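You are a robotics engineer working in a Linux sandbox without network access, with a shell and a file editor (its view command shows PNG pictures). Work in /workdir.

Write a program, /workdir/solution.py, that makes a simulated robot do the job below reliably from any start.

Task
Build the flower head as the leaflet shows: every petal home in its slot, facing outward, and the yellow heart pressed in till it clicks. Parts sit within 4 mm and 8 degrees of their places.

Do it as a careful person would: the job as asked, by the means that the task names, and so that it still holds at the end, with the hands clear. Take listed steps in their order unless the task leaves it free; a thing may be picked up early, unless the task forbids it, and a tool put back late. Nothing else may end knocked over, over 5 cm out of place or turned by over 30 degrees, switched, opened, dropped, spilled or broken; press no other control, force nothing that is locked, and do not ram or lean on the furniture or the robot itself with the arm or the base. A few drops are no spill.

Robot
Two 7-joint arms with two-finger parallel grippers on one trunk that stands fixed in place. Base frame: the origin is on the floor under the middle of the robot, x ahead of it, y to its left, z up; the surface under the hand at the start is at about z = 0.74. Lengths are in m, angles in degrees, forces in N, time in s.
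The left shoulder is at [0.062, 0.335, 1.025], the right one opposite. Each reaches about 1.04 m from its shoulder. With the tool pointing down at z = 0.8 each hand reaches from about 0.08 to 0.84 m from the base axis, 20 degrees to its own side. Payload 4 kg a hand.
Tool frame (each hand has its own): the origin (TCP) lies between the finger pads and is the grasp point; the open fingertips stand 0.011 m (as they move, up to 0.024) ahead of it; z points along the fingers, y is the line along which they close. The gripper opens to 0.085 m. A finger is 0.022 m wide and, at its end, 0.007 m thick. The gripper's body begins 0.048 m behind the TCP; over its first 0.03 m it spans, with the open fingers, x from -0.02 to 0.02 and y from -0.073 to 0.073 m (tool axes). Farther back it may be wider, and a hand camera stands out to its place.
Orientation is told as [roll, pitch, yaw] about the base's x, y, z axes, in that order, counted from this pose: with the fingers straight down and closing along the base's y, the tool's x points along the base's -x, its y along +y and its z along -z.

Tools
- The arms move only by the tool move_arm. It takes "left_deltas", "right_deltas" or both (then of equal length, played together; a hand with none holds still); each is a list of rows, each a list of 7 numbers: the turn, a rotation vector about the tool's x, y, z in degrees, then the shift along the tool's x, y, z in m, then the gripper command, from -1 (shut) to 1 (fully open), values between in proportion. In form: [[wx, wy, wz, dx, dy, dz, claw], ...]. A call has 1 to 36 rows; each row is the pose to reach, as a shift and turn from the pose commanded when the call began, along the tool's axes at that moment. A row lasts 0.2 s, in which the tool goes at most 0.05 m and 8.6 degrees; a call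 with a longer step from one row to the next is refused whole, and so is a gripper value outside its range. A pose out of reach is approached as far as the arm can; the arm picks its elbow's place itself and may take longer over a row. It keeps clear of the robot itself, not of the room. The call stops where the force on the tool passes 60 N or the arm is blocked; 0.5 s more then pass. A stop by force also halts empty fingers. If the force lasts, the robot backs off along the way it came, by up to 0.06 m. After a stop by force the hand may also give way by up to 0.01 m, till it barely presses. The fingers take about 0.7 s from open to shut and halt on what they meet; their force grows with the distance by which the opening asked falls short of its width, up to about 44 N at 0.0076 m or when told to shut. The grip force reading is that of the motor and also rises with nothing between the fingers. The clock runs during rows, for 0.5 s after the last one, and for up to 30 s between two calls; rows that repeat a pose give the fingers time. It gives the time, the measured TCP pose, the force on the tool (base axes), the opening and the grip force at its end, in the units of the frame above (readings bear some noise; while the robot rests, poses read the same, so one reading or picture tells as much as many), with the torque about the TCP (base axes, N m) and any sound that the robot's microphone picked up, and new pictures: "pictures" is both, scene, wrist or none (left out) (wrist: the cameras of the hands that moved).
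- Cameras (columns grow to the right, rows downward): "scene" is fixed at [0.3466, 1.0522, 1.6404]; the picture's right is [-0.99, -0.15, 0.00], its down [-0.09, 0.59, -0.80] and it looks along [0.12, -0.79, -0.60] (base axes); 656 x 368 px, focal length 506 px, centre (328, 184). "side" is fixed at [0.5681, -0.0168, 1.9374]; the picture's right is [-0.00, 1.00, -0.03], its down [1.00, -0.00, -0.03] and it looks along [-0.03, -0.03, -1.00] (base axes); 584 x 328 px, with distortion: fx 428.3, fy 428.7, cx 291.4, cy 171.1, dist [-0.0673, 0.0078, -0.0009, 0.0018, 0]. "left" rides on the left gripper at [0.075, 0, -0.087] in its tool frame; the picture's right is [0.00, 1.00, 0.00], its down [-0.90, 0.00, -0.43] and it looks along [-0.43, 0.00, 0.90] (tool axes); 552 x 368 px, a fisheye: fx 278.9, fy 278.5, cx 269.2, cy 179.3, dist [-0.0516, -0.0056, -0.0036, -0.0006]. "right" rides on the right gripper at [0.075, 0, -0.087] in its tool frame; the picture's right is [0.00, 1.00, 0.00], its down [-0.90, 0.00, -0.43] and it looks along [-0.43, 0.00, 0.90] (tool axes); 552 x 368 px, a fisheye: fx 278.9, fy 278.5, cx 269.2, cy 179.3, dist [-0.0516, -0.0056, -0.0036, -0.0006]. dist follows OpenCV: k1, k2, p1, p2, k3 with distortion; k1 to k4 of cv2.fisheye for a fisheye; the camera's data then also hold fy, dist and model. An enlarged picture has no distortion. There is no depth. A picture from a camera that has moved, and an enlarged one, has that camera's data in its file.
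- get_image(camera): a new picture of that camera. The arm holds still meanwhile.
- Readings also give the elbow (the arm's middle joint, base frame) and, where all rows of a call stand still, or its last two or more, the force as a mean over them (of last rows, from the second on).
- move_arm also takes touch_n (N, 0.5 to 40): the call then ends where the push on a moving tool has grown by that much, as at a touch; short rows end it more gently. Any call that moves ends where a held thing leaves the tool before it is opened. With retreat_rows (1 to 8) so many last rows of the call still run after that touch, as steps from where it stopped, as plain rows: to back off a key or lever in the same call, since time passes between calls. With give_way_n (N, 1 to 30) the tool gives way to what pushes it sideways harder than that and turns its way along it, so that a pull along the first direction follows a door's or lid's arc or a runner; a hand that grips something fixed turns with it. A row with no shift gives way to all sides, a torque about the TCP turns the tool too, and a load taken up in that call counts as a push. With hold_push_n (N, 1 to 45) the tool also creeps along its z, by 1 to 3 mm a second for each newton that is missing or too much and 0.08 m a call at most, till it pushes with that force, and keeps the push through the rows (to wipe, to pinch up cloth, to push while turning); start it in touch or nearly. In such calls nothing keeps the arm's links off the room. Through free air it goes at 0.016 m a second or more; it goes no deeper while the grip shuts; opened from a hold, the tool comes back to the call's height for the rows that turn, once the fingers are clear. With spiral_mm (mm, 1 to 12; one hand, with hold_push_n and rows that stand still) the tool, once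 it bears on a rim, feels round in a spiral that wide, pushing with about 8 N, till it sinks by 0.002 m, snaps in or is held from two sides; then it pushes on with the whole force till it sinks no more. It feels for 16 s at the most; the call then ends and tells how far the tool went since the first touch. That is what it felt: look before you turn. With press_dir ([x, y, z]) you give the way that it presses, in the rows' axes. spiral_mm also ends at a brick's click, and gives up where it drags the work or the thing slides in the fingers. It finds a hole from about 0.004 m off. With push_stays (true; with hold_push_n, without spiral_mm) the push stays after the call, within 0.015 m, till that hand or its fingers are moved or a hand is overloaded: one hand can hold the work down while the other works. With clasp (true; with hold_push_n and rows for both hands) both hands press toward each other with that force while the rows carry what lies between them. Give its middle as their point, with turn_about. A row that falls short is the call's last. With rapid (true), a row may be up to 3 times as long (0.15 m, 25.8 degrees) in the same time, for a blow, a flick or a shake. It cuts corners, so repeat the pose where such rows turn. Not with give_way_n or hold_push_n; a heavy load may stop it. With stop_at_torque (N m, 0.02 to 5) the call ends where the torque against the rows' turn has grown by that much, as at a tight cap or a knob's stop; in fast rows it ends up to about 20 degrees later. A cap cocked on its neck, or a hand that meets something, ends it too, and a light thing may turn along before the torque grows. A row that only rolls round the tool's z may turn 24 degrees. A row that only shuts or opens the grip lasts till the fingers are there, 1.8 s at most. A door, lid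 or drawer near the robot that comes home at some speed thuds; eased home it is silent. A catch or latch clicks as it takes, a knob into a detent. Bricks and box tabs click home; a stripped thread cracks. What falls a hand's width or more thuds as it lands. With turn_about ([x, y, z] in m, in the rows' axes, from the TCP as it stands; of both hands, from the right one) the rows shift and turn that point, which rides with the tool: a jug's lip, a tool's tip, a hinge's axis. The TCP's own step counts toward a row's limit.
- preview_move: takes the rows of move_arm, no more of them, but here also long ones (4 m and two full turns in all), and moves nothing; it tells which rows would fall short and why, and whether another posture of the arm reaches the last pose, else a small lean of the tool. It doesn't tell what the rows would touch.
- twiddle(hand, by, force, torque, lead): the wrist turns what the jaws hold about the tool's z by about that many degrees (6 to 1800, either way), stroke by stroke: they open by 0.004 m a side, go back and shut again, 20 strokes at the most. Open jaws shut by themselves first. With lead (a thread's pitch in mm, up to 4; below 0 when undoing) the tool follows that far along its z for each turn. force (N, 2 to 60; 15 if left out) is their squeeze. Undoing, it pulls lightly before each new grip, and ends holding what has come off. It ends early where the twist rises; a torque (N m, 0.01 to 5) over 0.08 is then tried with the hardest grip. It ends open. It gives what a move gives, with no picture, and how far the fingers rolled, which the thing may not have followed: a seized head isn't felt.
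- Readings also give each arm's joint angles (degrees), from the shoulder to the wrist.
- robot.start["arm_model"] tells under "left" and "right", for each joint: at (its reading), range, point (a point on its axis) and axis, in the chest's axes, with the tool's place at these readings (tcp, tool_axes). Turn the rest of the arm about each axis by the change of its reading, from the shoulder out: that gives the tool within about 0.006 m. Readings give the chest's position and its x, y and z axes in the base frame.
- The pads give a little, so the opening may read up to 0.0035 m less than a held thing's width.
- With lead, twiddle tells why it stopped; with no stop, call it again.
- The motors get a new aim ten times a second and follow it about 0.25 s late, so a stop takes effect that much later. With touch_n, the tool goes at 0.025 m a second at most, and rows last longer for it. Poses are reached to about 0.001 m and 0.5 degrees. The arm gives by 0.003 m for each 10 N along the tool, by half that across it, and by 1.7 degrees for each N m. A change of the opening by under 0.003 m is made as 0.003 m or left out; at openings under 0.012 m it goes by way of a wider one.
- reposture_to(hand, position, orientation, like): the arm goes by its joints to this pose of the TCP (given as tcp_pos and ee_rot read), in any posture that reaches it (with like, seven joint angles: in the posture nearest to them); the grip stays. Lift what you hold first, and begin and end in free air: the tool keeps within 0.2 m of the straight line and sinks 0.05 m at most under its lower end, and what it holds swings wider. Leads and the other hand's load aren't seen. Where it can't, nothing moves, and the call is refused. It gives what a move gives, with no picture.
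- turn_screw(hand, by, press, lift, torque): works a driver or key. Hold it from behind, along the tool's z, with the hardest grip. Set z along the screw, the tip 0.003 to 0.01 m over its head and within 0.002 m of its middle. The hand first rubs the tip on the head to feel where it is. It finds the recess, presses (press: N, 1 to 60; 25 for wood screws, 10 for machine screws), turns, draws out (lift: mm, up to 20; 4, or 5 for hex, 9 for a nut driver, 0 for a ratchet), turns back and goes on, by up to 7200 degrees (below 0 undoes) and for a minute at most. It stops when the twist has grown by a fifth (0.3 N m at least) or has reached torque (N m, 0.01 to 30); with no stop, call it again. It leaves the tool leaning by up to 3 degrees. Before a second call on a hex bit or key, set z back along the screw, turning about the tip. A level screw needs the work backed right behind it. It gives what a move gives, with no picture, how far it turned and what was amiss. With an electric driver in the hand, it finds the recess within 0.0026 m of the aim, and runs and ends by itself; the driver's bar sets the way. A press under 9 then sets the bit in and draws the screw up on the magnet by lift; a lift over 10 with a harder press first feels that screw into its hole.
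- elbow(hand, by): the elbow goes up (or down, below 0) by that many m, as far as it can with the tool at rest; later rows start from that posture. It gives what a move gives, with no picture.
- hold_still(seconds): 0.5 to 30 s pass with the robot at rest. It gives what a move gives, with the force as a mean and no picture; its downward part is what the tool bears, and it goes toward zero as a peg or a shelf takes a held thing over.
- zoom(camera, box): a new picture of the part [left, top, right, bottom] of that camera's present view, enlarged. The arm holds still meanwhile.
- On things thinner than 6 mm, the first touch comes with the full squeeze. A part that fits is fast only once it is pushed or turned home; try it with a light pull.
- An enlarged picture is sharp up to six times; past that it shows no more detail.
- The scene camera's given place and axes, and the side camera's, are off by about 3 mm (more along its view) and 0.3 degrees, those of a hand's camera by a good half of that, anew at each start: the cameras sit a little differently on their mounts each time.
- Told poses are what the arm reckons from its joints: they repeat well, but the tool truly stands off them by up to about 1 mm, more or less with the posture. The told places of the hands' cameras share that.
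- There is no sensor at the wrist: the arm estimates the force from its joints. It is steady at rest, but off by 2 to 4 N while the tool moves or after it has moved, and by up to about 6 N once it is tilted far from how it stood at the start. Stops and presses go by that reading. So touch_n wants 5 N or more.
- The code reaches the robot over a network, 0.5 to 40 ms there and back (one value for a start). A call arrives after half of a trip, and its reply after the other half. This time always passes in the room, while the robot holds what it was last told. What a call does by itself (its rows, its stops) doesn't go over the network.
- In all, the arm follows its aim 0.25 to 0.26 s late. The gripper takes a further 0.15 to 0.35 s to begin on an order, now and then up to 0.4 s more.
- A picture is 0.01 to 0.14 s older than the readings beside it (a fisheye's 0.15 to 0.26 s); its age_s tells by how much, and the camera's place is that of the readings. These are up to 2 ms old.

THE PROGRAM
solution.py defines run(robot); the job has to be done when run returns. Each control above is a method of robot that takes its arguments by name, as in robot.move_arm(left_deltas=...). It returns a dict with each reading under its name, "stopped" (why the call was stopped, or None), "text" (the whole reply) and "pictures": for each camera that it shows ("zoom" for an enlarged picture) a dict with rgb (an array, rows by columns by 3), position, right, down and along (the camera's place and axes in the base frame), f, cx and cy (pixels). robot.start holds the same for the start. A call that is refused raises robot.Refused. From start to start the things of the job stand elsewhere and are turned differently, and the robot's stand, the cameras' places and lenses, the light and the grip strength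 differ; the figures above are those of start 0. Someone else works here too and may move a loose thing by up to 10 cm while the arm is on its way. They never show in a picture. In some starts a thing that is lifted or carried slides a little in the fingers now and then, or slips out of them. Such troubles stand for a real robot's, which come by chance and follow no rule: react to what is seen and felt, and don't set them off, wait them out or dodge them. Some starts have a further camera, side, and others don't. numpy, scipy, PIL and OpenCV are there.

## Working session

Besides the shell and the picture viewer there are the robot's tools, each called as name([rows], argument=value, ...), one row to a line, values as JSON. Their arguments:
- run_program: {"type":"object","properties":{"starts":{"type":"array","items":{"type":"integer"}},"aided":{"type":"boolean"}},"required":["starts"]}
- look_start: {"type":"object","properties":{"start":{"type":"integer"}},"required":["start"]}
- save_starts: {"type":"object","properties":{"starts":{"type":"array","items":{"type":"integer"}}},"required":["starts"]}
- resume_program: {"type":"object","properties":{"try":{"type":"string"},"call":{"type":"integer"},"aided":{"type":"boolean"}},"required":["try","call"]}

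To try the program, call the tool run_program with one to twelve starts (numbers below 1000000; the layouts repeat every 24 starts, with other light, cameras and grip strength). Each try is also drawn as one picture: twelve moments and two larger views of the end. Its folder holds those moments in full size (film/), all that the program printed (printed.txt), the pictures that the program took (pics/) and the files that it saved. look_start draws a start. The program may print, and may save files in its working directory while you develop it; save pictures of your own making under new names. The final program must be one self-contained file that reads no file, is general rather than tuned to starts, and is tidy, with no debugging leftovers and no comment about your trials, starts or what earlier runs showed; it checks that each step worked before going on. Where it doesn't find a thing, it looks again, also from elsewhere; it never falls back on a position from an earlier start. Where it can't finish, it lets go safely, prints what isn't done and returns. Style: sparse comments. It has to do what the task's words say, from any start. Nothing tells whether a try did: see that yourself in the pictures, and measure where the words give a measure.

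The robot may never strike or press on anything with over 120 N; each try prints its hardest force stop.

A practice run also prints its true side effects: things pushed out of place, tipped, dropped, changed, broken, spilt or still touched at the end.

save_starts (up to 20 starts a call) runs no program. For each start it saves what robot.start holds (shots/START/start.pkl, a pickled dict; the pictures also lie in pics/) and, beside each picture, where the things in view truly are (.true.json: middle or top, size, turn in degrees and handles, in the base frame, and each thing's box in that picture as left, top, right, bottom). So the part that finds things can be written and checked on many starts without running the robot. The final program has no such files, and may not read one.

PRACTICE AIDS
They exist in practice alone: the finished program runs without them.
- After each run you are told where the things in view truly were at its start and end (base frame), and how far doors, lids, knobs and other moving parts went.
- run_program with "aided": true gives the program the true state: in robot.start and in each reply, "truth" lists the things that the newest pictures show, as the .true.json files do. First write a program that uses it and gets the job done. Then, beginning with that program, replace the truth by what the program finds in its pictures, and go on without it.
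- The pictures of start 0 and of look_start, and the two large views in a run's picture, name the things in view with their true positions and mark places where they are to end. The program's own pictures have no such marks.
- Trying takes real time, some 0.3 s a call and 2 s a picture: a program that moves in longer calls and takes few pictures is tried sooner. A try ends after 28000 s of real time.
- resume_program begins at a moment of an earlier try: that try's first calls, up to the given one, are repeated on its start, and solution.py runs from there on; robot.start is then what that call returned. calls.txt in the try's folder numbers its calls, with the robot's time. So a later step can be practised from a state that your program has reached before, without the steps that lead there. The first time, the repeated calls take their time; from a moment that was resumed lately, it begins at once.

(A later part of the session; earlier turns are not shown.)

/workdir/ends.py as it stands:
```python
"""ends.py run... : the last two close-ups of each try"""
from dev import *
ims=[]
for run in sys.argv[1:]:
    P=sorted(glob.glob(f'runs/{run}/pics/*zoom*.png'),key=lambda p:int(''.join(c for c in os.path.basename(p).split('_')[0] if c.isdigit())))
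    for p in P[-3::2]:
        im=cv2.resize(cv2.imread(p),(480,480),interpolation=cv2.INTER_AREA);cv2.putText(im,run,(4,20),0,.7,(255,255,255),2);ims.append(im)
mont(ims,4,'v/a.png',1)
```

run_program(starts=[25,26,27,28,29,31])

```text
start 25: the program ran to its end; ended at 1609 s after 744 calls; force stops 0; side effects: none; picture: runs/023_start25/film.png
truly, at the start (base frame, m): flower hub middle [0.468, 0.085, 0.792], turned -167.0 degrees; large flower petal middle [0.338, 0.51, 0.745], turned 5.0 degrees; large flower petal middle [0.46, 0.431, 0.774], turned -90.0 degrees; large flower petal middle [0.573, 0.431, 0.774], turned -90.0 degrees; large flower petal middle [0.347, 0.337, 0.774], turned -90.0 degrees; large flower petal middle [0.46, 0.337, 0.774], turned -90.0 degrees; large flower petal middle [0.573, 0.337, 0.774], turned -90.0 degrees; large flower petal middle [0.573, 0.243, 0.774], turned -90.0 degrees; medium flower petal middle [0.485, -0.16, 0.783], turned -90.0 degrees; medium flower petal middle [0.485, -0.249, 0.783], turned -90.0 degrees; medium flower petal middle [0.485, -0.338, 0.783], turned -90.0 degrees; medium flower petal middle [0.585, -0.16, 0.783], turned -90.0 degrees; medium flower petal middle [0.788, -0.277, 0.742], turned -32.0 degrees; medium flower petal middle [0.585, -0.338, 0.783], turned -90.0 degrees; small flower petal middle [0.275, -0.394, 0.747], turned -101.0 degrees; small flower petal middle [0.267, -0.122, 0.747], turned -119.0 degrees
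truly, at the end (base frame, m): flower hub middle [0.466, 0.083, 0.792], turned -166.0 degrees; large flower petal middle [0.442, 0.177, 0.833], turned 104.0 degrees; large flower petal middle [0.379, 0.039, 0.833], turned -153.0 degrees; large flower petal middle [0.377, 0.123, 0.833], turned 155.0 degrees; large flower petal middle [0.525, 0.16, 0.833], turned 53.0 degrees; large flower petal middle [0.563, 0.084, 0.833], turned 1.0 degrees; large flower petal middle [0.446, -0.012, 0.833], turned -102.0 degrees; large flower petal middle [0.528, 0.008, 0.833], turned -50.0 degrees; medium flower petal middle [0.517, 0.03, 0.849], turned -46.0 degrees; medium flower petal middle [0.445, 0.012, 0.849], turned -106.0 degrees; medium flower petal middle [0.394, 0.065, 0.849], turned -166.0 degrees; medium flower petal middle [0.415, 0.135, 0.849], turned 134.0 degrees; medium flower petal middle [0.486, 0.153, 0.849], turned 74.0 degrees; medium flower petal middle [0.537, 0.1, 0.849], turned 14.0 degrees; small flower petal middle [0.419, 0.086, 0.861], turned 176.0 degrees; small flower petal middle [0.448, 0.04, 0.861], turned -112.0 degrees
  0.1 -0.1  0.3  3.9  0.3]
[265] in [ 0.1 -0.5 -0.4]
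[269] PICK left large petal True block -10 0 12 [7.5 0.  0. ] 2.0 True
[286] hover True 0.96 91.0 [ 0.  -0.   1.7 -0.2  0.5 -0.1]
[291] in [-0.  -0.1 -0.2]
[295] PICK left large petal True block -10 0 12 [7.5 0.  1.5] 1.8 True
[310] hover True 0.96 78.0 [-0.3 -0.   1.1 -1.   0.  -0. ]
[315] in [ 0.4 -0.2  0. ]
[328] PICK right medium petal True block -10 0 12 [7.5 0.  1.5] 2.1 True
[347] hover True 0.81 75.0 [-0.1 -0.1  1.1 -0.2  0.2  0.1]
[352] in [ 0.1  0.6 -0.1]
[356] PICK right medium petal True block -10 0 12 [7.5 0.  1.5] 2.1 True
[371] hover True 1.0 50.0 [ 0.2  0.1  0.3 -0.3 -0.1  0.4]
[376] in [-0.2  0.2 -0.4]
[380] PICK right medium petal True block -10 0 12 [7.5 0.  1.5] 2.1 True
[397] hover True 0.87 77.0 [-0.1  0.1  1.7 -1.4  0.6 -0.2]
[402] in [0.2 0.5 0.6]
[406] PICK right medium petal True block -10 0 12 [7.5 0.  1.5] 2.1 True
[423] hover True 0.95 125.0 [ 0.2 -0.   0.6  0.  -0.4 -0. ]
[428] in [ 0.3  0.7 -0.8]
[432] PICK right medium petal True block 0 0 2 [7.5 0.  0. ] 2.4 True
[447] hover True 0.95 118.0 [-0.6 -0.1  0.6 -1.1  0.   0.7]
[452] in [ 0.4  0.4 -0.3]
[456] PICK right medium petal False block 60 4 14 [-7.5  0.   7.5] 6.0 False
[487] laid
[487] PICK left medium petal False block 0 0 47 [7.5 0.  0. ] 3.2 True
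[506] hover True 0.99 81.0 [ 3.5 -0.1 -3.   0.2  1.4 -0.1]
[511] in [ 0.  -0.5 -0.7]
[524] PICK right small petal False block 10 0 57 [6. 0. 3.] 3.3 True
[543] hover True 0.92 99.0 [ 0.3  0.3 -0.2  0.1  0.3  0.4]
[548] in [0.6 0.2 0.2]
[552] PICK left small petal False block 10 0 52 [6. 0. 3.] 2.9 True
[573] hover True 0.95 79.0 [ 0.7 -0.1 -1.6  0.6  0.9  0.4]
[578] in [ 0.6 -0.3 -0.4]
[582] PICK right small petal False block 10 0 52 [6. 0. 3.] 4.1 True
[601] hover True 0.92 123.0 [ 0.8  0.1  0.1 -0.4 -0.  -0.3]
[606] in [ 0.6  0.5 -0.5]
[610] PICK right small petal False block 20 0 41 [6. 0. 0.] 4.8 True
[626] hover True 0.97 87.0 [ 1.3  0.1  0.6 -0.1 -0.1  0. ]
[631] in [-0.1 -0.2 -0.4]
[635] PICK left small petal False block 75 0 8 [0.  0.  1.5] 4.8 False
[665] laid
[665] PICK left small petal False block 0 0 62 [7.5 0.  4.5] 3.5 True
[684] hover True 0.91 114.0 [-0.4 -0.1 -0.7  0.7  0.1  1.2]
[689] in [-0.8  0.2 -0.3]
[702] PICK right heart False head 20 0 61 [ 0.   0.  -1.5] 1.6 True
[721] hover True 0.92 168.0 [-0.3  0.3  0.1 -0.1  0.  -4.5]
[726] press 17 False
[727] press 25 True
[727] in [ 0.8  0.4 -0.1]
[742] The flower head is built.
cpu 156 calls 744 refused 2

start 26: the program ran to its end; ended at 1453 s after 700 calls; force stops 0; side effects: none; picture: runs/023_start26/film.png
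truly, at the start (base frame, m): flower hub middle [0.402, 0.077, 0.792], turned 55.0 degrees; large flower petal middle [0.347, 0.381, 0.774], turned -90.0 degrees; large flower petal middle [0.46, 0.381, 0.774], turned -90.0 degrees; large flower petal middle [0.573, 0.381, 0.774], turned -90.0 degrees; large flower petal middle [0.347, 0.287, 0.774], turned -90.0 degrees; large flower petal middle [0.46, 0.287, 0.774], turned -90.0 degrees; large flower petal middle [0.744, 0.291, 0.744], turned -8.0 degrees; large flower petal middle [0.573, 0.193, 0.774], turned -90.0 degrees; medium flower petal middle [0.485, -0.21, 0.783], turned -90.0 degrees; medium flower petal middle [0.311, -0.098, 0.747], turned -22.0 degrees; medium flower petal middle [0.485, -0.388, 0.783], turned -90.0 degrees; medium flower petal middle [0.585, -0.21, 0.783], turned -90.0 degrees; medium flower petal middle [0.585, -0.299, 0.783], turned -90.0 degrees; medium flower petal middle [0.585, -0.388, 0.783], turned -90.0 degrees; small flower petal middle [0.419, -0.134, 0.751], turned -163.0 degrees; small flower petal middle [0.278, -0.241, 0.747], turned 131.0 degrees
truly, at the end (base frame, m): flower hub middle [0.399, 0.079, 0.792], turned 55.0 degrees; large flower petal middle [0.492, 0.107, 0.833], turned 17.0 degrees; large flower petal middle [0.406, -0.018, 0.833], turned -86.0 degrees; large flower petal middle [0.303, 0.094, 0.833], turned 171.0 degrees; large flower petal middle [0.478, 0.024, 0.833], turned -35.0 degrees; large flower petal middle [0.435, 0.169, 0.833], turned 68.0 degrees; large flower petal middle [0.327, 0.014, 0.833], turned -137.0 degrees; large flower petal middle [0.351, 0.164, 0.833], turned 120.0 degrees; medium flower petal middle [0.472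, 0.073, 0.849], turned -5.0 degrees; medium flower petal middle [0.43, 0.013, 0.849], turned -65.0 degrees; medium flower petal middle [0.357, 0.019, 0.849], turned -125.0 degrees; medium flower petal middle [0.325, 0.085, 0.849], turned 175.0 degrees; medium flower petal middle [0.367, 0.146, 0.849], turned 115.0 degrees; medium flower petal middle [0.441, 0.14, 0.849], turned 55.0 degrees; small flower petal middle [0.352, 0.078, 0.861], turned -179.0 degrees; small flower petal middle [0.435, 0.107, 0.861], turned 37.0 degrees
.   0.3  0.8  0.1 -0.1  0.5]
[258] in [-0.3 -0.1 -0.6]
[262] PICK left large petal True block -10 0 12 [7.5 0.  1.5] 1.7 True
[279] hover True 0.96 107.0 [ 0.7 -0.   0.3  0.2  0.5  0.2]
[284] in [-0.2  0.1 -0.4]
[288] PICK left large petal True block -10 0 12 [7.5 0.  1.5] 1.7 True
[303] hover True 0.85 100.0 [ 0.2  0.   1.2 -1.3  0.5  0.6]
[308] in [0.  0.1 0. ]
[321] PICK right medium petal False block 0 4 42 [7.5 0.  0. ] 3.7 True
[341] hover True 0.89 80.0 [-1.2  0.2  1.2 -1.1  0.6 -0.2]
[346] in [-0.   0.5 -0. ]
[350] PICK right medium petal True block -10 0 12 [7.5 0.  1.5] 2.1 True
[365] hover True 0.96 117.0 [ 0.5 -0.1  1.6 -0.8  0.  -0.1]
[370] in [ 0.2  0.3 -0.4]
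[374] PICK right medium petal True block -10 0 12 [7.5 0.  1.5] 2.1 True
[391] hover True 0.96 71.0 [ 0.4  0.1  0.8 -0.1  0.8  0.2]
[396] in [-0.2  0.  -0.1]
[400] PICK right medium petal True block -10 0 12 [7.5 0.  1.5] 2.1 True
[415] hover True 0.92 115.0 [-0.3  0.   0.6 -0.9  0.2  0.2]
[420] in [ 0.1  0.6 -0.3]
[424] PICK right medium petal True block -10 0 12 [7.5 0.  1.5] 2.1 True
[441] hover True 0.93 123.0 [-1.2 -0.1  0.1 -0.6  0.8 -0.3]
[446] in [ 0.2  0.4 -0.9]
[450] PICK right medium petal True block 0 0 2 [7.5 0.  0. ] 2.7 True
[467] hover True 0.9 131.0 [ 0.   0.   0.1 -0.1  0.2 -0.1]
[472] in [ 0.   0.6 -0.7]
[485] PICK right small petal False block 0 0 53 [7.5 0.  4.5] 1.9 True
[504] hover True 0.98 46.0 [ 1.1  0.   0.4  0.  -0.2 -0.2]
[509] in [ 0.1  0.2 -0.1]
[513] PICK left small petal False block 10 0 52 [6.  0.  1.5] 3.2 True
[532] hover True 0.94 104.0 [ 0.1  0.  -0.3  0.3 -0.   0. ]
[537] in [-0.1  0.2 -0.1]
[541] PICK right small petal False block 10 0 57 [7.5 0.  0. ] 6.1 True
[560] hover True 0.85 117.0 [-0.1  0.1 -1.   0.3 -0.4  0.3]
[565] in [ 0.5 -0.6 -0.6]
[569] PICK left small petal False block 20 0 47 [6. 0. 0.] 7.0 True
[588] hover True 0.97 100.0 [ 0.1 -0.8 -0.8  1.2 -0.7  1.3]
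[593] in [ 1.2 -1.8 -0.3]
[597]    home? True (2, 1) 1 0.97 [-1.3  0.1  1.8  0.1  0.5  0.4]
[597] PICK right small petal False block 90 0 17 [-1.5  0.   3. ] 5.8 False
[627] laid
[627] PICK right small petal False block 10 0 52 [6. 0. 3.] 3.5 True
[644] hover True 0.92 25.0 [-0.1  0.  -0.4 -0.   0.3  0. ]
[649] in [ 0.3  0.9 -0.4]
[662] PICK right heart False head 20 0 60 [ 4.5  0.  -1.5] 3.8 True
[677] hover True 0.96 176.0 [ 0.2  0.1 -0.5  0.4 -0.3 -5.3]
[682] press 17 False
[683] press 25 True
[683] in [-0.5  0.9 -0.5]
[696] The flower head is built.
cpu 134 calls 700 refused 1

start 27: the program ran to its end; ended at 1436 s after 684 calls; force stops 0; side effects: none; picture: runs/023_start27/film.png
truly, at the start (base frame, m): flower hub middle [0.594, 0.0, 0.792], turned 134.0 degrees; large flower petal middle [0.502, 0.409, 0.744], turned 171.0 degrees; large flower petal middle [0.66, 0.331, 0.774], turned -90.0 degrees; large flower petal middle [0.769, 0.379, 0.754], turned -149.0 degrees; large flower petal middle [0.547, 0.237, 0.774], turned -90.0 degrees; large flower petal middle [0.66, 0.237, 0.774], turned -90.0 degrees; large flower petal middle [0.773, 0.237, 0.774], turned -90.0 degrees; large flower petal middle [0.773, 0.143, 0.774], turned -90.0 degrees; medium flower petal middle [0.685, -0.26, 0.783], turned -90.0 degrees; medium flower petal middle [0.685, -0.349, 0.783], turned -90.0 degrees; medium flower petal middle [0.584, -0.548, 0.742], turned -96.0 degrees; medium flower petal middle [0.785, -0.26, 0.783], turned -90.0 degrees; medium flower petal middle [0.785, -0.349, 0.783], turned -90.0 degrees; medium flower petal middle [0.785, -0.438, 0.783], turned -90.0 degrees; small flower petal middle [0.598, -0.262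, 0.79], turned -90.0 degrees; small flower petal middle [0.723, -0.495, 0.747], turned -32.0 degrees
truly, at the end (base frame, m): flower hub middle [0.588, -0.002, 0.792], turned 134.0 degrees; large flower petal middle [0.555, -0.093, 0.833], turned -110.0 degrees; large flower petal middle [0.658, 0.065, 0.833], turned 44.0 degrees; large flower petal middle [0.507, 0.051, 0.833], turned 147.0 degrees; large flower petal middle [0.579, 0.094, 0.833], turned 95.0 degrees; large flower petal middle [0.496, -0.033, 0.833], turned -162.0 degrees; large flower petal middle [0.638, -0.085, 0.833], turned -59.0 degrees; large flower petal middle [0.685, -0.015, 0.833], turned -8.0 degrees; medium flower petal middle [0.639, -0.055, 0.849], turned -46.0 degrees; medium flower petal middle [0.517, -0.02, 0.849], turned -166.0 degrees; medium flower petal middle [0.568, -0.073, 0.849], turned -106.0 degrees; medium flower petal middle [0.537, 0.051, 0.849], turned 134.0 degrees; medium flower petal middle [0.608, 0.068, 0.849], turned 74.0 degrees; medium flower petal middle [0.66, 0.015, 0.849], turned 14.0 degrees; small flower petal middle [0.629, -0.024, 0.861], turned -28.0 degrees; small flower petal middle [0.542, -0.009, 0.861], turned -172.0 degrees
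.5 0.  1.5] 2.0 True
[231] hover True 0.98 89.0 [ 0.3 -0.1  2.   0.3  0.2 -0.5]
[236] in [ 0.9 -0.2  0.5]
[240] PICK left large petal True block 10 4 9 [ 3.  0. -3.] 4.0 True
[257] hover True 0.81 111.0 [-0.2 -0.2  1.1 -1.6  1.6 -0.8]
[262] in [ 0.  -0.1  0.6]
[266] PICK left large petal True block 10 8 11 [ 3.  0. -3.] 4.2 True
[285] hover True 0.84 115.0 [ 0.1 -0.   0.1 -3.2  1.6 -0.8]
[290] in [0.7 0.4 0.2]
[305] PICK right medium petal False block 0 0 48 [7.5 0.  0. ] 3.4 True
[324] hover True 0.97 88.0 [ 1.1  0.  -0.3  0.5  0.2  0.3]
[329] in [ 0.3  0.  -0.4]
[333] PICK right medium petal True block -10 0 12 [7.5 0.  1.5] 2.1 True
[348] hover True 0.79 63.0 [-0.1 -0.1 -0.1 -0.5  0.8  0.3]
[353] in [ 0.2  0.2 -0.2]
[357] PICK right medium petal True block -10 0 12 [7.5 0.  1.5] 2.1 True
[372] hover True 0.93 116.0 [-0.3  0.1  0.7  0.1  0.7 -0.2]
[377] in [ 0.2 -0.1 -0.4]
[381] PICK right medium petal True block -10 4 13 [9. 0. 0.] 3.7 True
[398] hover True 0.94 143.0 [ 0.5 -0.   0.2 -1.5  0.5  0.1]
[403] in [ 0.3  0.2 -0.6]
[407] PICK right medium petal True block 0 8 8 [7.5 0.  0. ] 3.8 True
[424] hover True 0.95 104.0 [-0.2 -0.   0.8 -1.3  0.5  0.2]
[429] in [ 0.5  0.3 -0.3]
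[433] PICK right medium petal True block 0 8 8 [7.5 0.  0. ] 4.5 True
[450] hover True 0.97 121.0 [ 0.1  0.1  0.6 -1.2  0.4 -0.4]
[455] in [ 0.9  0.4 -0.6]
[470] PICK right small petal False block 10 0 31 [6. 0. 3.] 3.0 True
[487] hover True 0.98 55.0 [ 1.   0.   1.3 -0.1  0.   0. ]
[492] in [0.4 0.4 0.4]
[496] PICK right small petal False block 0 0 62 [7.5 0.  4.5] 2.3 True
[512] hover True 0.97 121.0 [ 1.8  0.1  0.8 -0.2 -0.2  0.3]
[517] in [0.4 1.1 0.1]
[521] PICK right small petal True block 0 0 4 [7.5 0.  4.5] 2.2 True
[538] hover True 1.0 27.0 [-0.1 -0.1  0.4  0.  -0.8  0. ]
[543] in [ 0.6  0.1 -0.4]
[547] PICK left small petal False block 10 8 58 [6. 0. 3.] 6.5 True
[567] hover True 1.0 29.0 [ 0.8  0.2 -0.3  0.  -1.2  0. ]
[572] in [0.7 0.4 0.3]
[576] PICK right small petal False block 75 0 8 [0.  0.  1.5] 5.0 False
[604] laid
[604] PICK right small petal False block 0 0 62 [7.5 0.  4.5] 3.4 True
[623] hover True 1.0 75.0 [ 0.8  0.5 -0.5  0.1 -0.3  0.1]
[628] in [ 0.4  0.2 -0.1]
[643]    home? True (2, 0) 3 0.96 [-1.3 -0.1  1.5  0.2 -0.7  0.5]
[643] PICK left heart False head 30 0 51 [-1.5  0.  -3. ] 2.3 True
[662] hover True 0.98 173.0 [-0.3 -0.1 -0.2  0.3 -0.4  2.4]
[667] press 17 True
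[667] in [ 0.6 -0.7  0.2]
[682] The flower head is built.
cpu 106 calls 684 refused 1

start 28: the program ran to its end; ended at 1615 s after 757 calls; force stops 0; side effects: none; picture: runs/023_start28/film.png
truly, at the start (base frame, m): flower hub middle [0.466, -0.062, 0.792], turned -131.0 degrees; large flower petal middle [0.481, 0.363, 0.758], turned -103.0 degrees; large flower petal middle [0.61, 0.331, 0.774], turned -90.0 degrees; large flower petal middle [0.723, 0.331, 0.774], turned -90.0 degrees; large flower petal middle [0.497, 0.237, 0.774], turned -90.0 degrees; large flower petal middle [0.61, 0.237, 0.774], turned -90.0 degrees; large flower petal middle [0.872, 0.264, 0.744], turned 57.0 degrees; large flower petal middle [0.723, 0.143, 0.774], turned -90.0 degrees; medium flower petal middle [0.635, -0.26, 0.783], turned -90.0 degrees; medium flower petal middle [0.635, -0.349, 0.783], turned -90.0 degrees; medium flower petal middle [0.635, -0.438, 0.783], turned -90.0 degrees; medium flower petal middle [0.735, -0.26, 0.783], turned -90.0 degrees; medium flower petal middle [0.735, -0.349, 0.783], turned -90.0 degrees; medium flower petal middle [0.735, -0.438, 0.783], turned -90.0 degrees; small flower petal middle [0.567, -0.279, 0.751], turned -26.0 degrees; small flower petal middle [0.634, -0.14, 0.751], turned 64.0 degrees
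truly, at the end (base frame, m): flower hub middle [0.463, -0.066, 0.792], turned -132.0 degrees; large flower petal middle [0.542, -0.01, 0.833], turned 35.0 degrees; large flower petal middle [0.367, -0.081, 0.833], turned -171.0 degrees; large flower petal middle [0.416, -0.15, 0.833], turned -119.0 degrees; large flower petal middle [0.469, 0.031, 0.833], turned 87.0 degrees; large flower petal middle [0.391, -0.001, 0.833], turned 138.0 degrees; large flower petal middle [0.5, -0.155, 0.833], turned -68.0 degrees; large flower petal middle [0.556, -0.093, 0.833], turned -16.0 degrees; medium flower petal middle [0.486, -0.135, 0.849], turned -72.0 degrees; medium flower petal middle [0.414, -0.12, 0.849], turned -132.0 degrees; medium flower petal middle [0.535, -0.081, 0.849], turned -12.0 degrees; medium flower petal middle [0.391, -0.05, 0.849], turned 168.0 degrees; medium flower petal middle [0.441, 0.004, 0.849], turned 108.0 degrees; medium flower petal middle [0.512, -0.011, 0.849], turned 48.0 degrees; small flower petal middle [0.473, -0.111, 0.861], turned -78.0 degrees; small flower petal middle [0.509, -0.071, 0.861], turned -6.0 degrees
15 31 [0. 0. 3.] 7.4 False
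[266] laid
[266] PICK left large petal False block 30 0 1 [-4.5  0.   0. ] 2.5 True
[284] hover True 0.97 124.0 [-2.   0.2  0.7  1.   0.2  0.7]
[289] in [0.1 0.6 0.1]
[304] PICK right medium petal True block -10 0 11 [7.5 0.  1.5] 2.1 True
[323] hover True 0.95 66.0 [ 0.4  0.1  0.4 -0.6  1.   0.5]
[328] in [ 0.5 -0.8 -0.3]
[332] PICK right medium petal True block -10 0 12 [7.5 0.  1.5] 2.1 True
[349] hover True 0.94 67.0 [-0.7  0.2  0.9 -1.  -0.2  0.1]
[354] in [ 0.1 -0.1 -0. ]
[358] PICK right medium petal True block -10 0 12 [7.5 0.  1.5] 2.1 True
[373] hover True 0.35 69.0 [ 0.6 -0.   1.  -0.4  1.2  0.1]
[378] in [0.5 0.2 0.1]
[382] PICK right medium petal True block -10 0 12 [7.5 0.  1.5] 2.1 True
[397] hover True 0.92 122.0 [-1.4  0.  -1.1  0.4  2.5  0.5]
[402] in [ 0.4 -0.1 -0. ]
[406] PICK right medium petal True block -10 0 12 [7.5 0.  1.5] 2.2 True
[423] hover True 0.95 124.0 [-0.6 -0.1  0.6 -0.5  0.1 -0.4]
[428] in [ 0.2  0.2 -0.3]
[432] PICK right medium petal True block 0 0 2 [7.5 0.  0. ] 2.8 True
[449] hover True 0.93 114.0 [ 0.2 -0.1  1.1 -0.3  0.6  0.1]
[454] in [ 0.4  0.5 -0.1]
[467] PICK left small petal False block 0 8 62 [7.5 0.  4.5] 3.6 True
[487] hover True 1.0 46.0 [-0.6  0.1  0.4 -0.2 -0.8  0.2]
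[492] in [-0.1 -0.1 -0.3]
[496] PICK left small petal False block 10 4 58 [6. 0. 3.] 5.2 True
[516] hover True 0.91 64.0 [ 0.8 -0.1  0.5 -0.2 -0.4 -0.2]
[521] in [ 0.5  0.  -0.5]
[525] PICK left small petal False block 75 4 27 [-6.  0.  0.] 10.4 False
[558] laid
[558] PICK left small petal False block 10 0 52 [6. 0. 3.] 4.2 True
[575] hover True 0.88 86.0 [-0.4 -0.1 -0.1  0.5  0.1 -0.3]
[579] NOT IN [ 0.1 -0.8 13.7]
[586] hover True 0.86 113.0 [1.2 0.1 0.5 0.2 0.1 1.1]
[591] in [ 0.2 -0.6 -0. ]
[595] PICK right small petal False block 60 8 15 [0. 0. 0.] 9.4 False
[623] laid
[623] PICK right small petal False block 10 0 52 [6. 0. 3.] 3.6 True
[644] hover True 0.96 100.0 [ 1.5  0.1 -1.7 -0.1  1.9  0.6]
[649] in [-0.4  0.9  0.4]
[653] PICK right small petal False block 15 28 53 [7.5 0.  0. ] 15.1 False
[682] laid
[682] PICK right small petal False block 0 0 62 [7.5 0.  4.5] 4.0 True
[697] hover True 0.96 27.0 [ 0.6  0.   0.6 -0.  -0.9 -0. ]
[702] in [-0.7  0.3  0.1]
[715] PICK right heart False head 20 0 60 [ 0.   0.  -1.5] 1.8 True
[734] hover True 0.97 159.0 [ 0.1  0.3  1.8  0.2 -0.7  8.7]
[739] press 17 False
[740] press 25 True
[740] in [ 0.1 -0.  -0.1]
[753] The flower head is built.
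cpu 157 calls 757 refused 2

start 29: the program ran to its end; ended at 1357 s after 653 calls; force stops 0; side effects: none; picture: runs/023_start29/film.png
truly, at the start (base frame, m): flower hub middle [0.482, 0.039, 0.792], turned -17.0 degrees; large flower petal middle [0.389, 0.379, 0.774], turned -91.0 degrees; large flower petal middle [0.502, 0.377, 0.774], turned -91.0 degrees; large flower petal middle [0.69, 0.406, 0.744], turned -61.0 degrees; large flower petal middle [0.387, 0.285, 0.774], turned -91.0 degrees; large flower petal middle [0.5, 0.283, 0.774], turned -91.0 degrees; large flower petal middle [0.613, 0.282, 0.774], turned -91.0 degrees; large flower petal middle [0.612, 0.188, 0.774], turned -91.0 degrees; medium flower petal middle [0.517, -0.214, 0.783], turned -91.0 degrees; medium flower petal middle [0.516, -0.303, 0.783], turned -91.0 degrees; medium flower petal middle [0.515, -0.392, 0.783], turned -91.0 degrees; medium flower petal middle [0.617, -0.216, 0.783], turned -91.0 degrees; medium flower petal middle [0.616, -0.305, 0.783], turned -91.0 degrees; medium flower petal middle [0.615, -0.394, 0.783], turned -91.0 degrees; small flower petal middle [0.347, -0.093, 0.749], turned -177.0 degrees; small flower petal middle [0.409, -0.485, 0.747], turned -95.0 degrees
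truly, at the end (base frame, m): flower hub middle [0.482, 0.04, 0.792], turned -16.0 degrees; large flower petal middle [0.579, 0.035, 0.833], turned -3.0 degrees; large flower petal middle [0.397, 0.087, 0.833], turned 151.0 degrees; large flower petal middle [0.392, 0.003, 0.833], turned -158.0 degrees; large flower petal middle [0.547, 0.113, 0.833], turned 48.0 degrees; large flower petal middle [0.465, 0.136, 0.833], turned 100.0 degrees; large flower petal middle [0.455, -0.053, 0.833], turned -106.0 degrees; large flower petal middle [0.538, -0.039, 0.833], turned -55.0 degrees; medium flower petal middle [0.553, 0.02, 0.849], turned -16.0 degrees; medium flower petal middle [0.5, -0.031, 0.849], turned -76.0 degrees; medium flower petal middle [0.429, -0.011, 0.849], turned -136.0 degrees; medium flower petal middle [0.411, 0.06, 0.849], turned 164.0 degrees; medium flower petal middle [0.464, 0.112, 0.849], turned 104.0 degrees; medium flower petal middle [0.535, 0.091, 0.849], turned 44.0 degrees; small flower petal middle [0.518, 0.069, 0.861], turned 38.0 degrees; small flower petal middle [0.466, 0.084, 0.861], turned 110.0 degrees
CK left large petal True block -10 0 12 [7.5 0.  1.5] 1.7 True
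[231] hover True 0.99 76.0 [ 1.1 -0.   2.2  0.3  0.5  0.3]
[236] in [ 0.4 -0.8 -0.6]
[240] PICK left large petal True block -10 0 12 [7.5 0.  1.5] 1.7 True
[257] hover True 1.0 79.0 [-0.1 -0.   1.1  0.2  0.4 -0.1]
[262] in [ 0.  -0.4 -0.3]
[275] PICK right medium petal True block -10 0 12 [7.5 0.  1.5] 2.1 True
[294] hover True 0.83 114.0 [ 0.2 -0.1  0.7  0.6 -0.1  0.4]
[299] in [-0.2 -0.4 -0.2]
[303] PICK right medium petal True block -10 0 12 [7.5 0.  1.5] 2.1 True
[318] hover True 0.98 62.0 [-0.3 -0.   0.4  0.3  0.7 -0. ]
[323] in [-0.6 -0.1 -0.3]
[327] PICK right medium petal True block -10 0 13 [7.5 0.  1.5] 2.1 True
[344] hover True 0.96 81.0 [ 0.2  0.1  0.6 -0.4  0.6  0.1]
[349] in [0.2 0.2 0. ]
[353] PICK right medium petal True block -10 0 12 [7.5 0.  1.5] 2.1 True
[368] hover True 0.94 108.0 [ 1.1  0.1  1.5 -0.5  0.2  0.3]
[373] in [-0.5  0.3 -0.3]
[377] PICK right medium petal True block -10 0 12 [7.5 0.  1.5] 2.1 True
[394] hover True 0.85 137.0 [ 1.   0.1  0.1 -1.2  0.2  0.2]
[399] in [ 0.4  0.6 -0.6]
[403] PICK right medium petal True block 0 0 2 [7.5 0.  0. ] 2.9 True
[420] hover True 0.96 115.0 [-0.3 -0.1  0.2  0.2 -0.1 -0.4]
[425] in [ 0.2 -0.9  0. ]
[440] PICK right small petal False block 10 0 56 [6. 0. 3.] 3.2 True
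[459] hover True 0.76 114.0 [ 1.3 -0.   0.3  0.1  0.3  0. ]
[464] in [ 0.5  0.2 -0.2]
[468] PICK right small petal True block 0 0 3 [7.5 0.  4.5] 0.9 True
[483] hover True 0.98 46.0 [ 0.2  0.  -1.   0.1 -0.3 -0.2]
[488] in [-0.3 -0.3 -0.8]
[492] PICK right small petal False block 10 8 41 [9. 0. 3.] 5.3 True
[508] hover False 0.41 63.0 [0. 0. 0. 0. 0. 0.]
[512] hover True 0.95 22.0 [ 1.1  0.  -0.3  0.  -0.5  0.1]
[516] NOT IN [ 0.1 -0.5 14. ]
[522] hover True 0.96 122.0 [-2.1  0.1  0.1 -0.1  2.3 -1.6]
[526] NOT IN [ 0.4  0.  14.6]
[537] hover True 0.79 70.0 [ 1.3  0.   0.7  0.2  0.6 -0.1]
[542] in [-0.4  0.3  0.1]
[546] PICK right small petal True block 10 0 7 [6. 0. 3.] 5.7 True
[563] hover True 0.91 123.0 [-0.4 -0.   0.2 -0.7  6.5 -1.1]
[568] in [-0.  -0.3  0.2]
[572] PICK left small petal False block 10 8 55 [6. 0. 3.] 6.4 True
[591] hover True 0.95 60.0 [-0.5 -0.1  0.   0.4 -0.   0.5]
[596] in [ 0.6 -0.4 -0.1]
[609] PICK right heart False head 20 0 60 [ 0.   0.  -1.5] 1.6 True
[630] hover True 0.98 173.0 [ 1.  -0.9  0.3 -1.4 -0.5 -5.4]
[635] press 17 False
[636] press 25 True
[636] in [ 0.   1.2 -0.4]
[651] The flower head is built.
cpu 118 calls 653 refused 2

start 31: the program ran to its end; ended at 1770 s after 796 calls; force stops 0; side effects: none; picture: runs/023_start31/film.png
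truly, at the start (base frame, m): flower hub middle [0.584, 0.031, 0.792], turned 29.0 degrees; large flower petal middle [0.419, 0.408, 0.75], turned -97.0 degrees; large flower petal middle [0.56, 0.381, 0.774], turned -90.0 degrees; large flower petal middle [0.673, 0.381, 0.774], turned -90.0 degrees; large flower petal middle [0.447, 0.287, 0.774], turned -90.0 degrees; large flower petal middle [0.56, 0.287, 0.774], turned -90.0 degrees; large flower petal middle [0.673, 0.287, 0.774], turned -90.0 degrees; large flower petal middle [0.673, 0.193, 0.774], turned -90.0 degrees; medium flower petal middle [0.585, -0.21, 0.783], turned -90.0 degrees; medium flower petal middle [0.585, -0.299, 0.783], turned -90.0 degrees; medium flower petal middle [0.585, -0.388, 0.783], turned -90.0 degrees; medium flower petal middle [0.685, -0.21, 0.783], turned -90.0 degrees; medium flower petal middle [0.685, -0.299, 0.783], turned -90.0 degrees; medium flower petal middle [0.685, -0.388, 0.783], turned -90.0 degrees; small flower petal middle [0.397, -0.185, 0.749], turned -80.0 degrees; small flower petal middle [0.532, -0.171, 0.759], turned -4.0 degrees
truly, at the end (base frame, m): flower hub middle [0.583, 0.034, 0.792], turned 30.0 degrees; large flower petal middle [0.547, -0.057, 0.833], turned -112.0 degrees; large flower petal middle [0.654, 0.1, 0.833], turned 43.0 degrees; large flower petal middle [0.631, -0.05, 0.833], turned -60.0 degrees; large flower petal middle [0.575, 0.13, 0.833], turned 94.0 degrees; large flower petal middle [0.503, 0.089, 0.833], turned 146.0 degrees; large flower petal middle [0.49, 0.006, 0.833], turned -163.0 degrees; large flower petal middle [0.679, 0.019, 0.833], turned -9.0 degrees; medium flower petal middle [0.583, -0.04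, 0.849], turned -90.0 degrees; medium flower petal middle [0.519, -0.003, 0.849], turned -150.0 degrees; medium flower petal middle [0.519, 0.071, 0.849], turned 150.0 degrees; medium flower petal middle [0.646, -0.003, 0.849], turned -30.0 degrees; medium flower petal middle [0.583, 0.107, 0.849], turned 90.0 degrees; medium flower petal middle [0.646, 0.07, 0.849], turned 30.0 degrees; small flower petal middle [0.628, 0.043, 0.861], turned 12.0 degrees; small flower petal middle [0.606, -0.006, 0.861], turned -60.0 degrees
CK right medium petal True block -10 0 12 [7.5 0.  1.5] 2.1 True
[294] hover True 0.8 71.0 [-0.2  0.2  1.  -1.2 -0.2  0.6]
[299] in [0.2 0.3 0.1]
[303] PICK right medium petal True block -10 0 12 [7.5 0.  1.5] 2.1 True
[318] hover True 0.85 123.0 [-1.   0.   1.6 -1.   0.3  0.2]
[323] in [0.5 0.9 0.5]
[327] PICK right medium petal True block -10 0 13 [7.5 0.  1.5] 2.1 True
[344] hover True 0.93 118.0 [-1.4 -0.  -0.  -1.1  0.5 -0. ]
[349] in [ 0.6  0.2 -0.5]
[353] PICK right medium petal True block 0 0 2 [7.5 0.  0. ] 2.4 True
[368] hover True 0.86 88.0 [ 1.6  0.1 -0.  -1.  -0.5 -0.1]
[373] in [-0.1  0.  -0.3]
[377] PICK right medium petal True block 0 0 2 [7.5 0.  0. ] 2.5 True
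[394] hover True 0.93 134.0 [ 1.5 -0.   0.2 -0.5 -0.   0.4]
[399] in [-0.2  0.6 -0.2]
[403] PICK right medium petal True block 0 0 3 [7.5 0.  0. ] 4.6 True
[418] hover True 0.82 92.0 [ 1.1 -0.   0.4 -1.1 -0.4 -0.4]
[423] in [0.3 0.7 0.1]
[438] PICK right small petal False block 10 0 57 [6.  0.  1.5] 3.1 True
[455] hover True 0.9 111.0 [1.4 0.  0.7 0.4 0.1 0.5]
[460] in [ 0.6  0.8 -0. ]
[464] PICK left small petal False block 0 0 62 [7.5 0.  4.5] 2.6 True
[485] hover True 0.91 92.0 [-0.7 -0.1 -1.  -0.2  0.1  0.1]
[490] in [ 0.4 -0.7 -0. ]
[494] PICK right small petal False block 75 0 1 [0.  0.  1.5] 5.5 False
[524] laid
[524] PICK left small petal False block 0 0 62 [7.5 0.  6. ] 3.3 True
[543] hover True 0.98 117.0 [ 0.   0.  -0.6  0.1  0.3  0.2]
[548] in [-0.4 -0.2 -0. ]
[552] PICK right small petal False block 75 0 27 [-6.  0.  0.] 7.8 False
[582] laid
[582] PICK left small petal False block 0 0 62 [7.5 0.  4.5] 3.4 True
[601] hover True 0.89 63.0 [-1.1  0.1 -0.1  0.2  0.6  0.2]
[606] in [-0.1 -0.8 -0.1]
[608] Setback: the left hand didn't arrive: stopped in row 4 (left hand): the held thing left the tool; the commanded pose is now the measured one.
[650] found {2: 1} [(2, [491.0, -292.0, 758.0], [164.0, 6.0, 62.0])]
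[650] PICK left small petal False block 15 28 49 [ 6.   0.  -1.5] 17.3 False
[680] laid
[680] PICK left small petal False block 0 0 62 [7.5 0.  4.5] 3.3 True
[697] hover True 0.97 94.0 [ 0.3  0.  -0.5 -0.7  0.3  0.2]
[702] in [-0.  -0.5 -0.1]
[717] Setback: no heart to take.
[755] found {3: 1} [(3, [428.0, 38.0, 763.0], [79.0, 0.0, 81.0])]
[755] PICK left heart False head 20 0 61 [ 0.   0.  -1.5] 1.7 True
[774] hover True 0.98 168.0 [-0.5  0.4 -1.4  0.1 -0.4 -5.1]
[779] press 17 True
[779] in [ 0.4 -0.8 -0.2]
[794] The flower head is built.
cpu 212 calls 796 refused 2
```

```bash
cd /workdir; python3 ends.py 023_start25 023_start26 023_start27 023_start28 023_start29 023_start31; grep -h -E "Setback|found|NOT IN|False [0-9]\.[0-9]+ [0-9]+\.0 \[|home\?" runs/023_*/printed.txt | cut -c1-220
```

```text
[61] found {0: 7, 1: 6, 3: 1, 2: 5} [(3, [420.0, 253.0, 764.0], [-134.0, 0.0, 79.0]), (0, [299.0, 506.0, 753.0], [11.0, -12.0, 32.0]), (2, [314.0, -2.0, 758.0], [78.0, 0.0, 62.0]), (1, [758.0, -258.0, 751.0], [-32.0, 0.0
[60] found {0: 7, 1: 6, 3: 1, 2: 5} [(0, [706.0, 298.0, 755.0], [-8.0, -0.0, 33.0]), (1, [277.0, -83.0, 751.0], [-22.0, 0.0, 42.0]), (2, [471.0, -314.0, 759.0], [85.0, 0.0, 53.0]), (2, [299.0, -264.0, 756.0], [131.0, 1.0
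[65] Setback: the heart isn't where it was.
[104] found {0: 7, 1: 6, 3: 1, 2: 5} [(1, [277.0, -83.0, 752.0], [-22.0, -0.0, 41.0]), (0, [706.0, 298.0, 756.0], [-8.0, 0.0, 33.0]), (2, [471.0, -314.0, 759.0], [85.0, 0.0, 53.0]), (2, [450.0, -123.0, 758.0], [-163.0, 1
[597]    home? True (2, 1) 1 0.97 [-1.3  0.1  1.8  0.1  0.5  0.4]
[60] found {0: 7, 1: 6, 2: 5, 3: 1} [(3, [615.0, 126.0, 764.0], [11.0, 0.0, 79.0]), (0, [804.0, 399.0, 753.0], [-151.0, 9.0, 18.0]), (0, [539.0, 404.0, 753.0], [172.0, 1.0, 32.0]), (2, [479.0, -275.0, 753.0], [8.0, -6.0,
[643]    home? True (2, 0) 3 0.96 [-1.3 -0.1  1.5  0.2 -0.7  0.5]
[60] found {0: 7, 1: 6, 3: 1, 2: 5} [(3, [591.0, 69.0, 764.0], [-179.0, 0.0, 79.0]), (0, [490.0, 403.0, 753.0], [-103.0, 1.0, 11.0]), (0, [852.0, 232.0, 755.0], [58.0, 1.0, 32.0]), (2, [620.0, -169.0, 758.0], [64.0, -0.0
[579] NOT IN [ 0.1 -0.8 13.7]
[60] found {0: 7, 1: 6, 2: 5, 3: 1} [(3, [301.0, 172.0, 764.0], [-28.0, 0.0, 80.0]), (0, [674.0, 440.0, 752.0], [-62.0, -1.0, 31.0]), (2, [345.0, -261.0, 762.0], [56.0, 6.0, 52.0]), (2, [380.0, -92.0, 758.0], [-177.0, 1.
[508] hover False 0.41 63.0 [0. 0. 0. 0. 0. 0.]
[516] NOT IN [ 0.1 -0.5 14. ]
[526] NOT IN [ 0.4  0.  14.6]
[60] found {0: 7, 1: 6, 3: 1, 2: 5} [(3, [427.0, 38.0, 763.0], [80.0, -0.0, 78.0]), (0, [426.0, 448.0, 755.0], [-104.0, 18.0, 24.0]), (2, [500.0, -168.0, 759.0], [-3.0, 1.0, 52.0]), (2, [490.0, -292.0, 758.0], [164.0, 8.
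[608] Setback: the left hand didn't arrive: stopped in row 4 (left hand): the held thing left the tool; the commanded pose is now the measured one.
[650] found {2: 1} [(2, [491.0, -292.0, 758.0], [164.0, 6.0, 62.0])]
[717] Setback: no heart to take.
[755] found {3: 1} [(3, [428.0, 38.0, 763.0], [79.0, 0.0, 81.0])]
```

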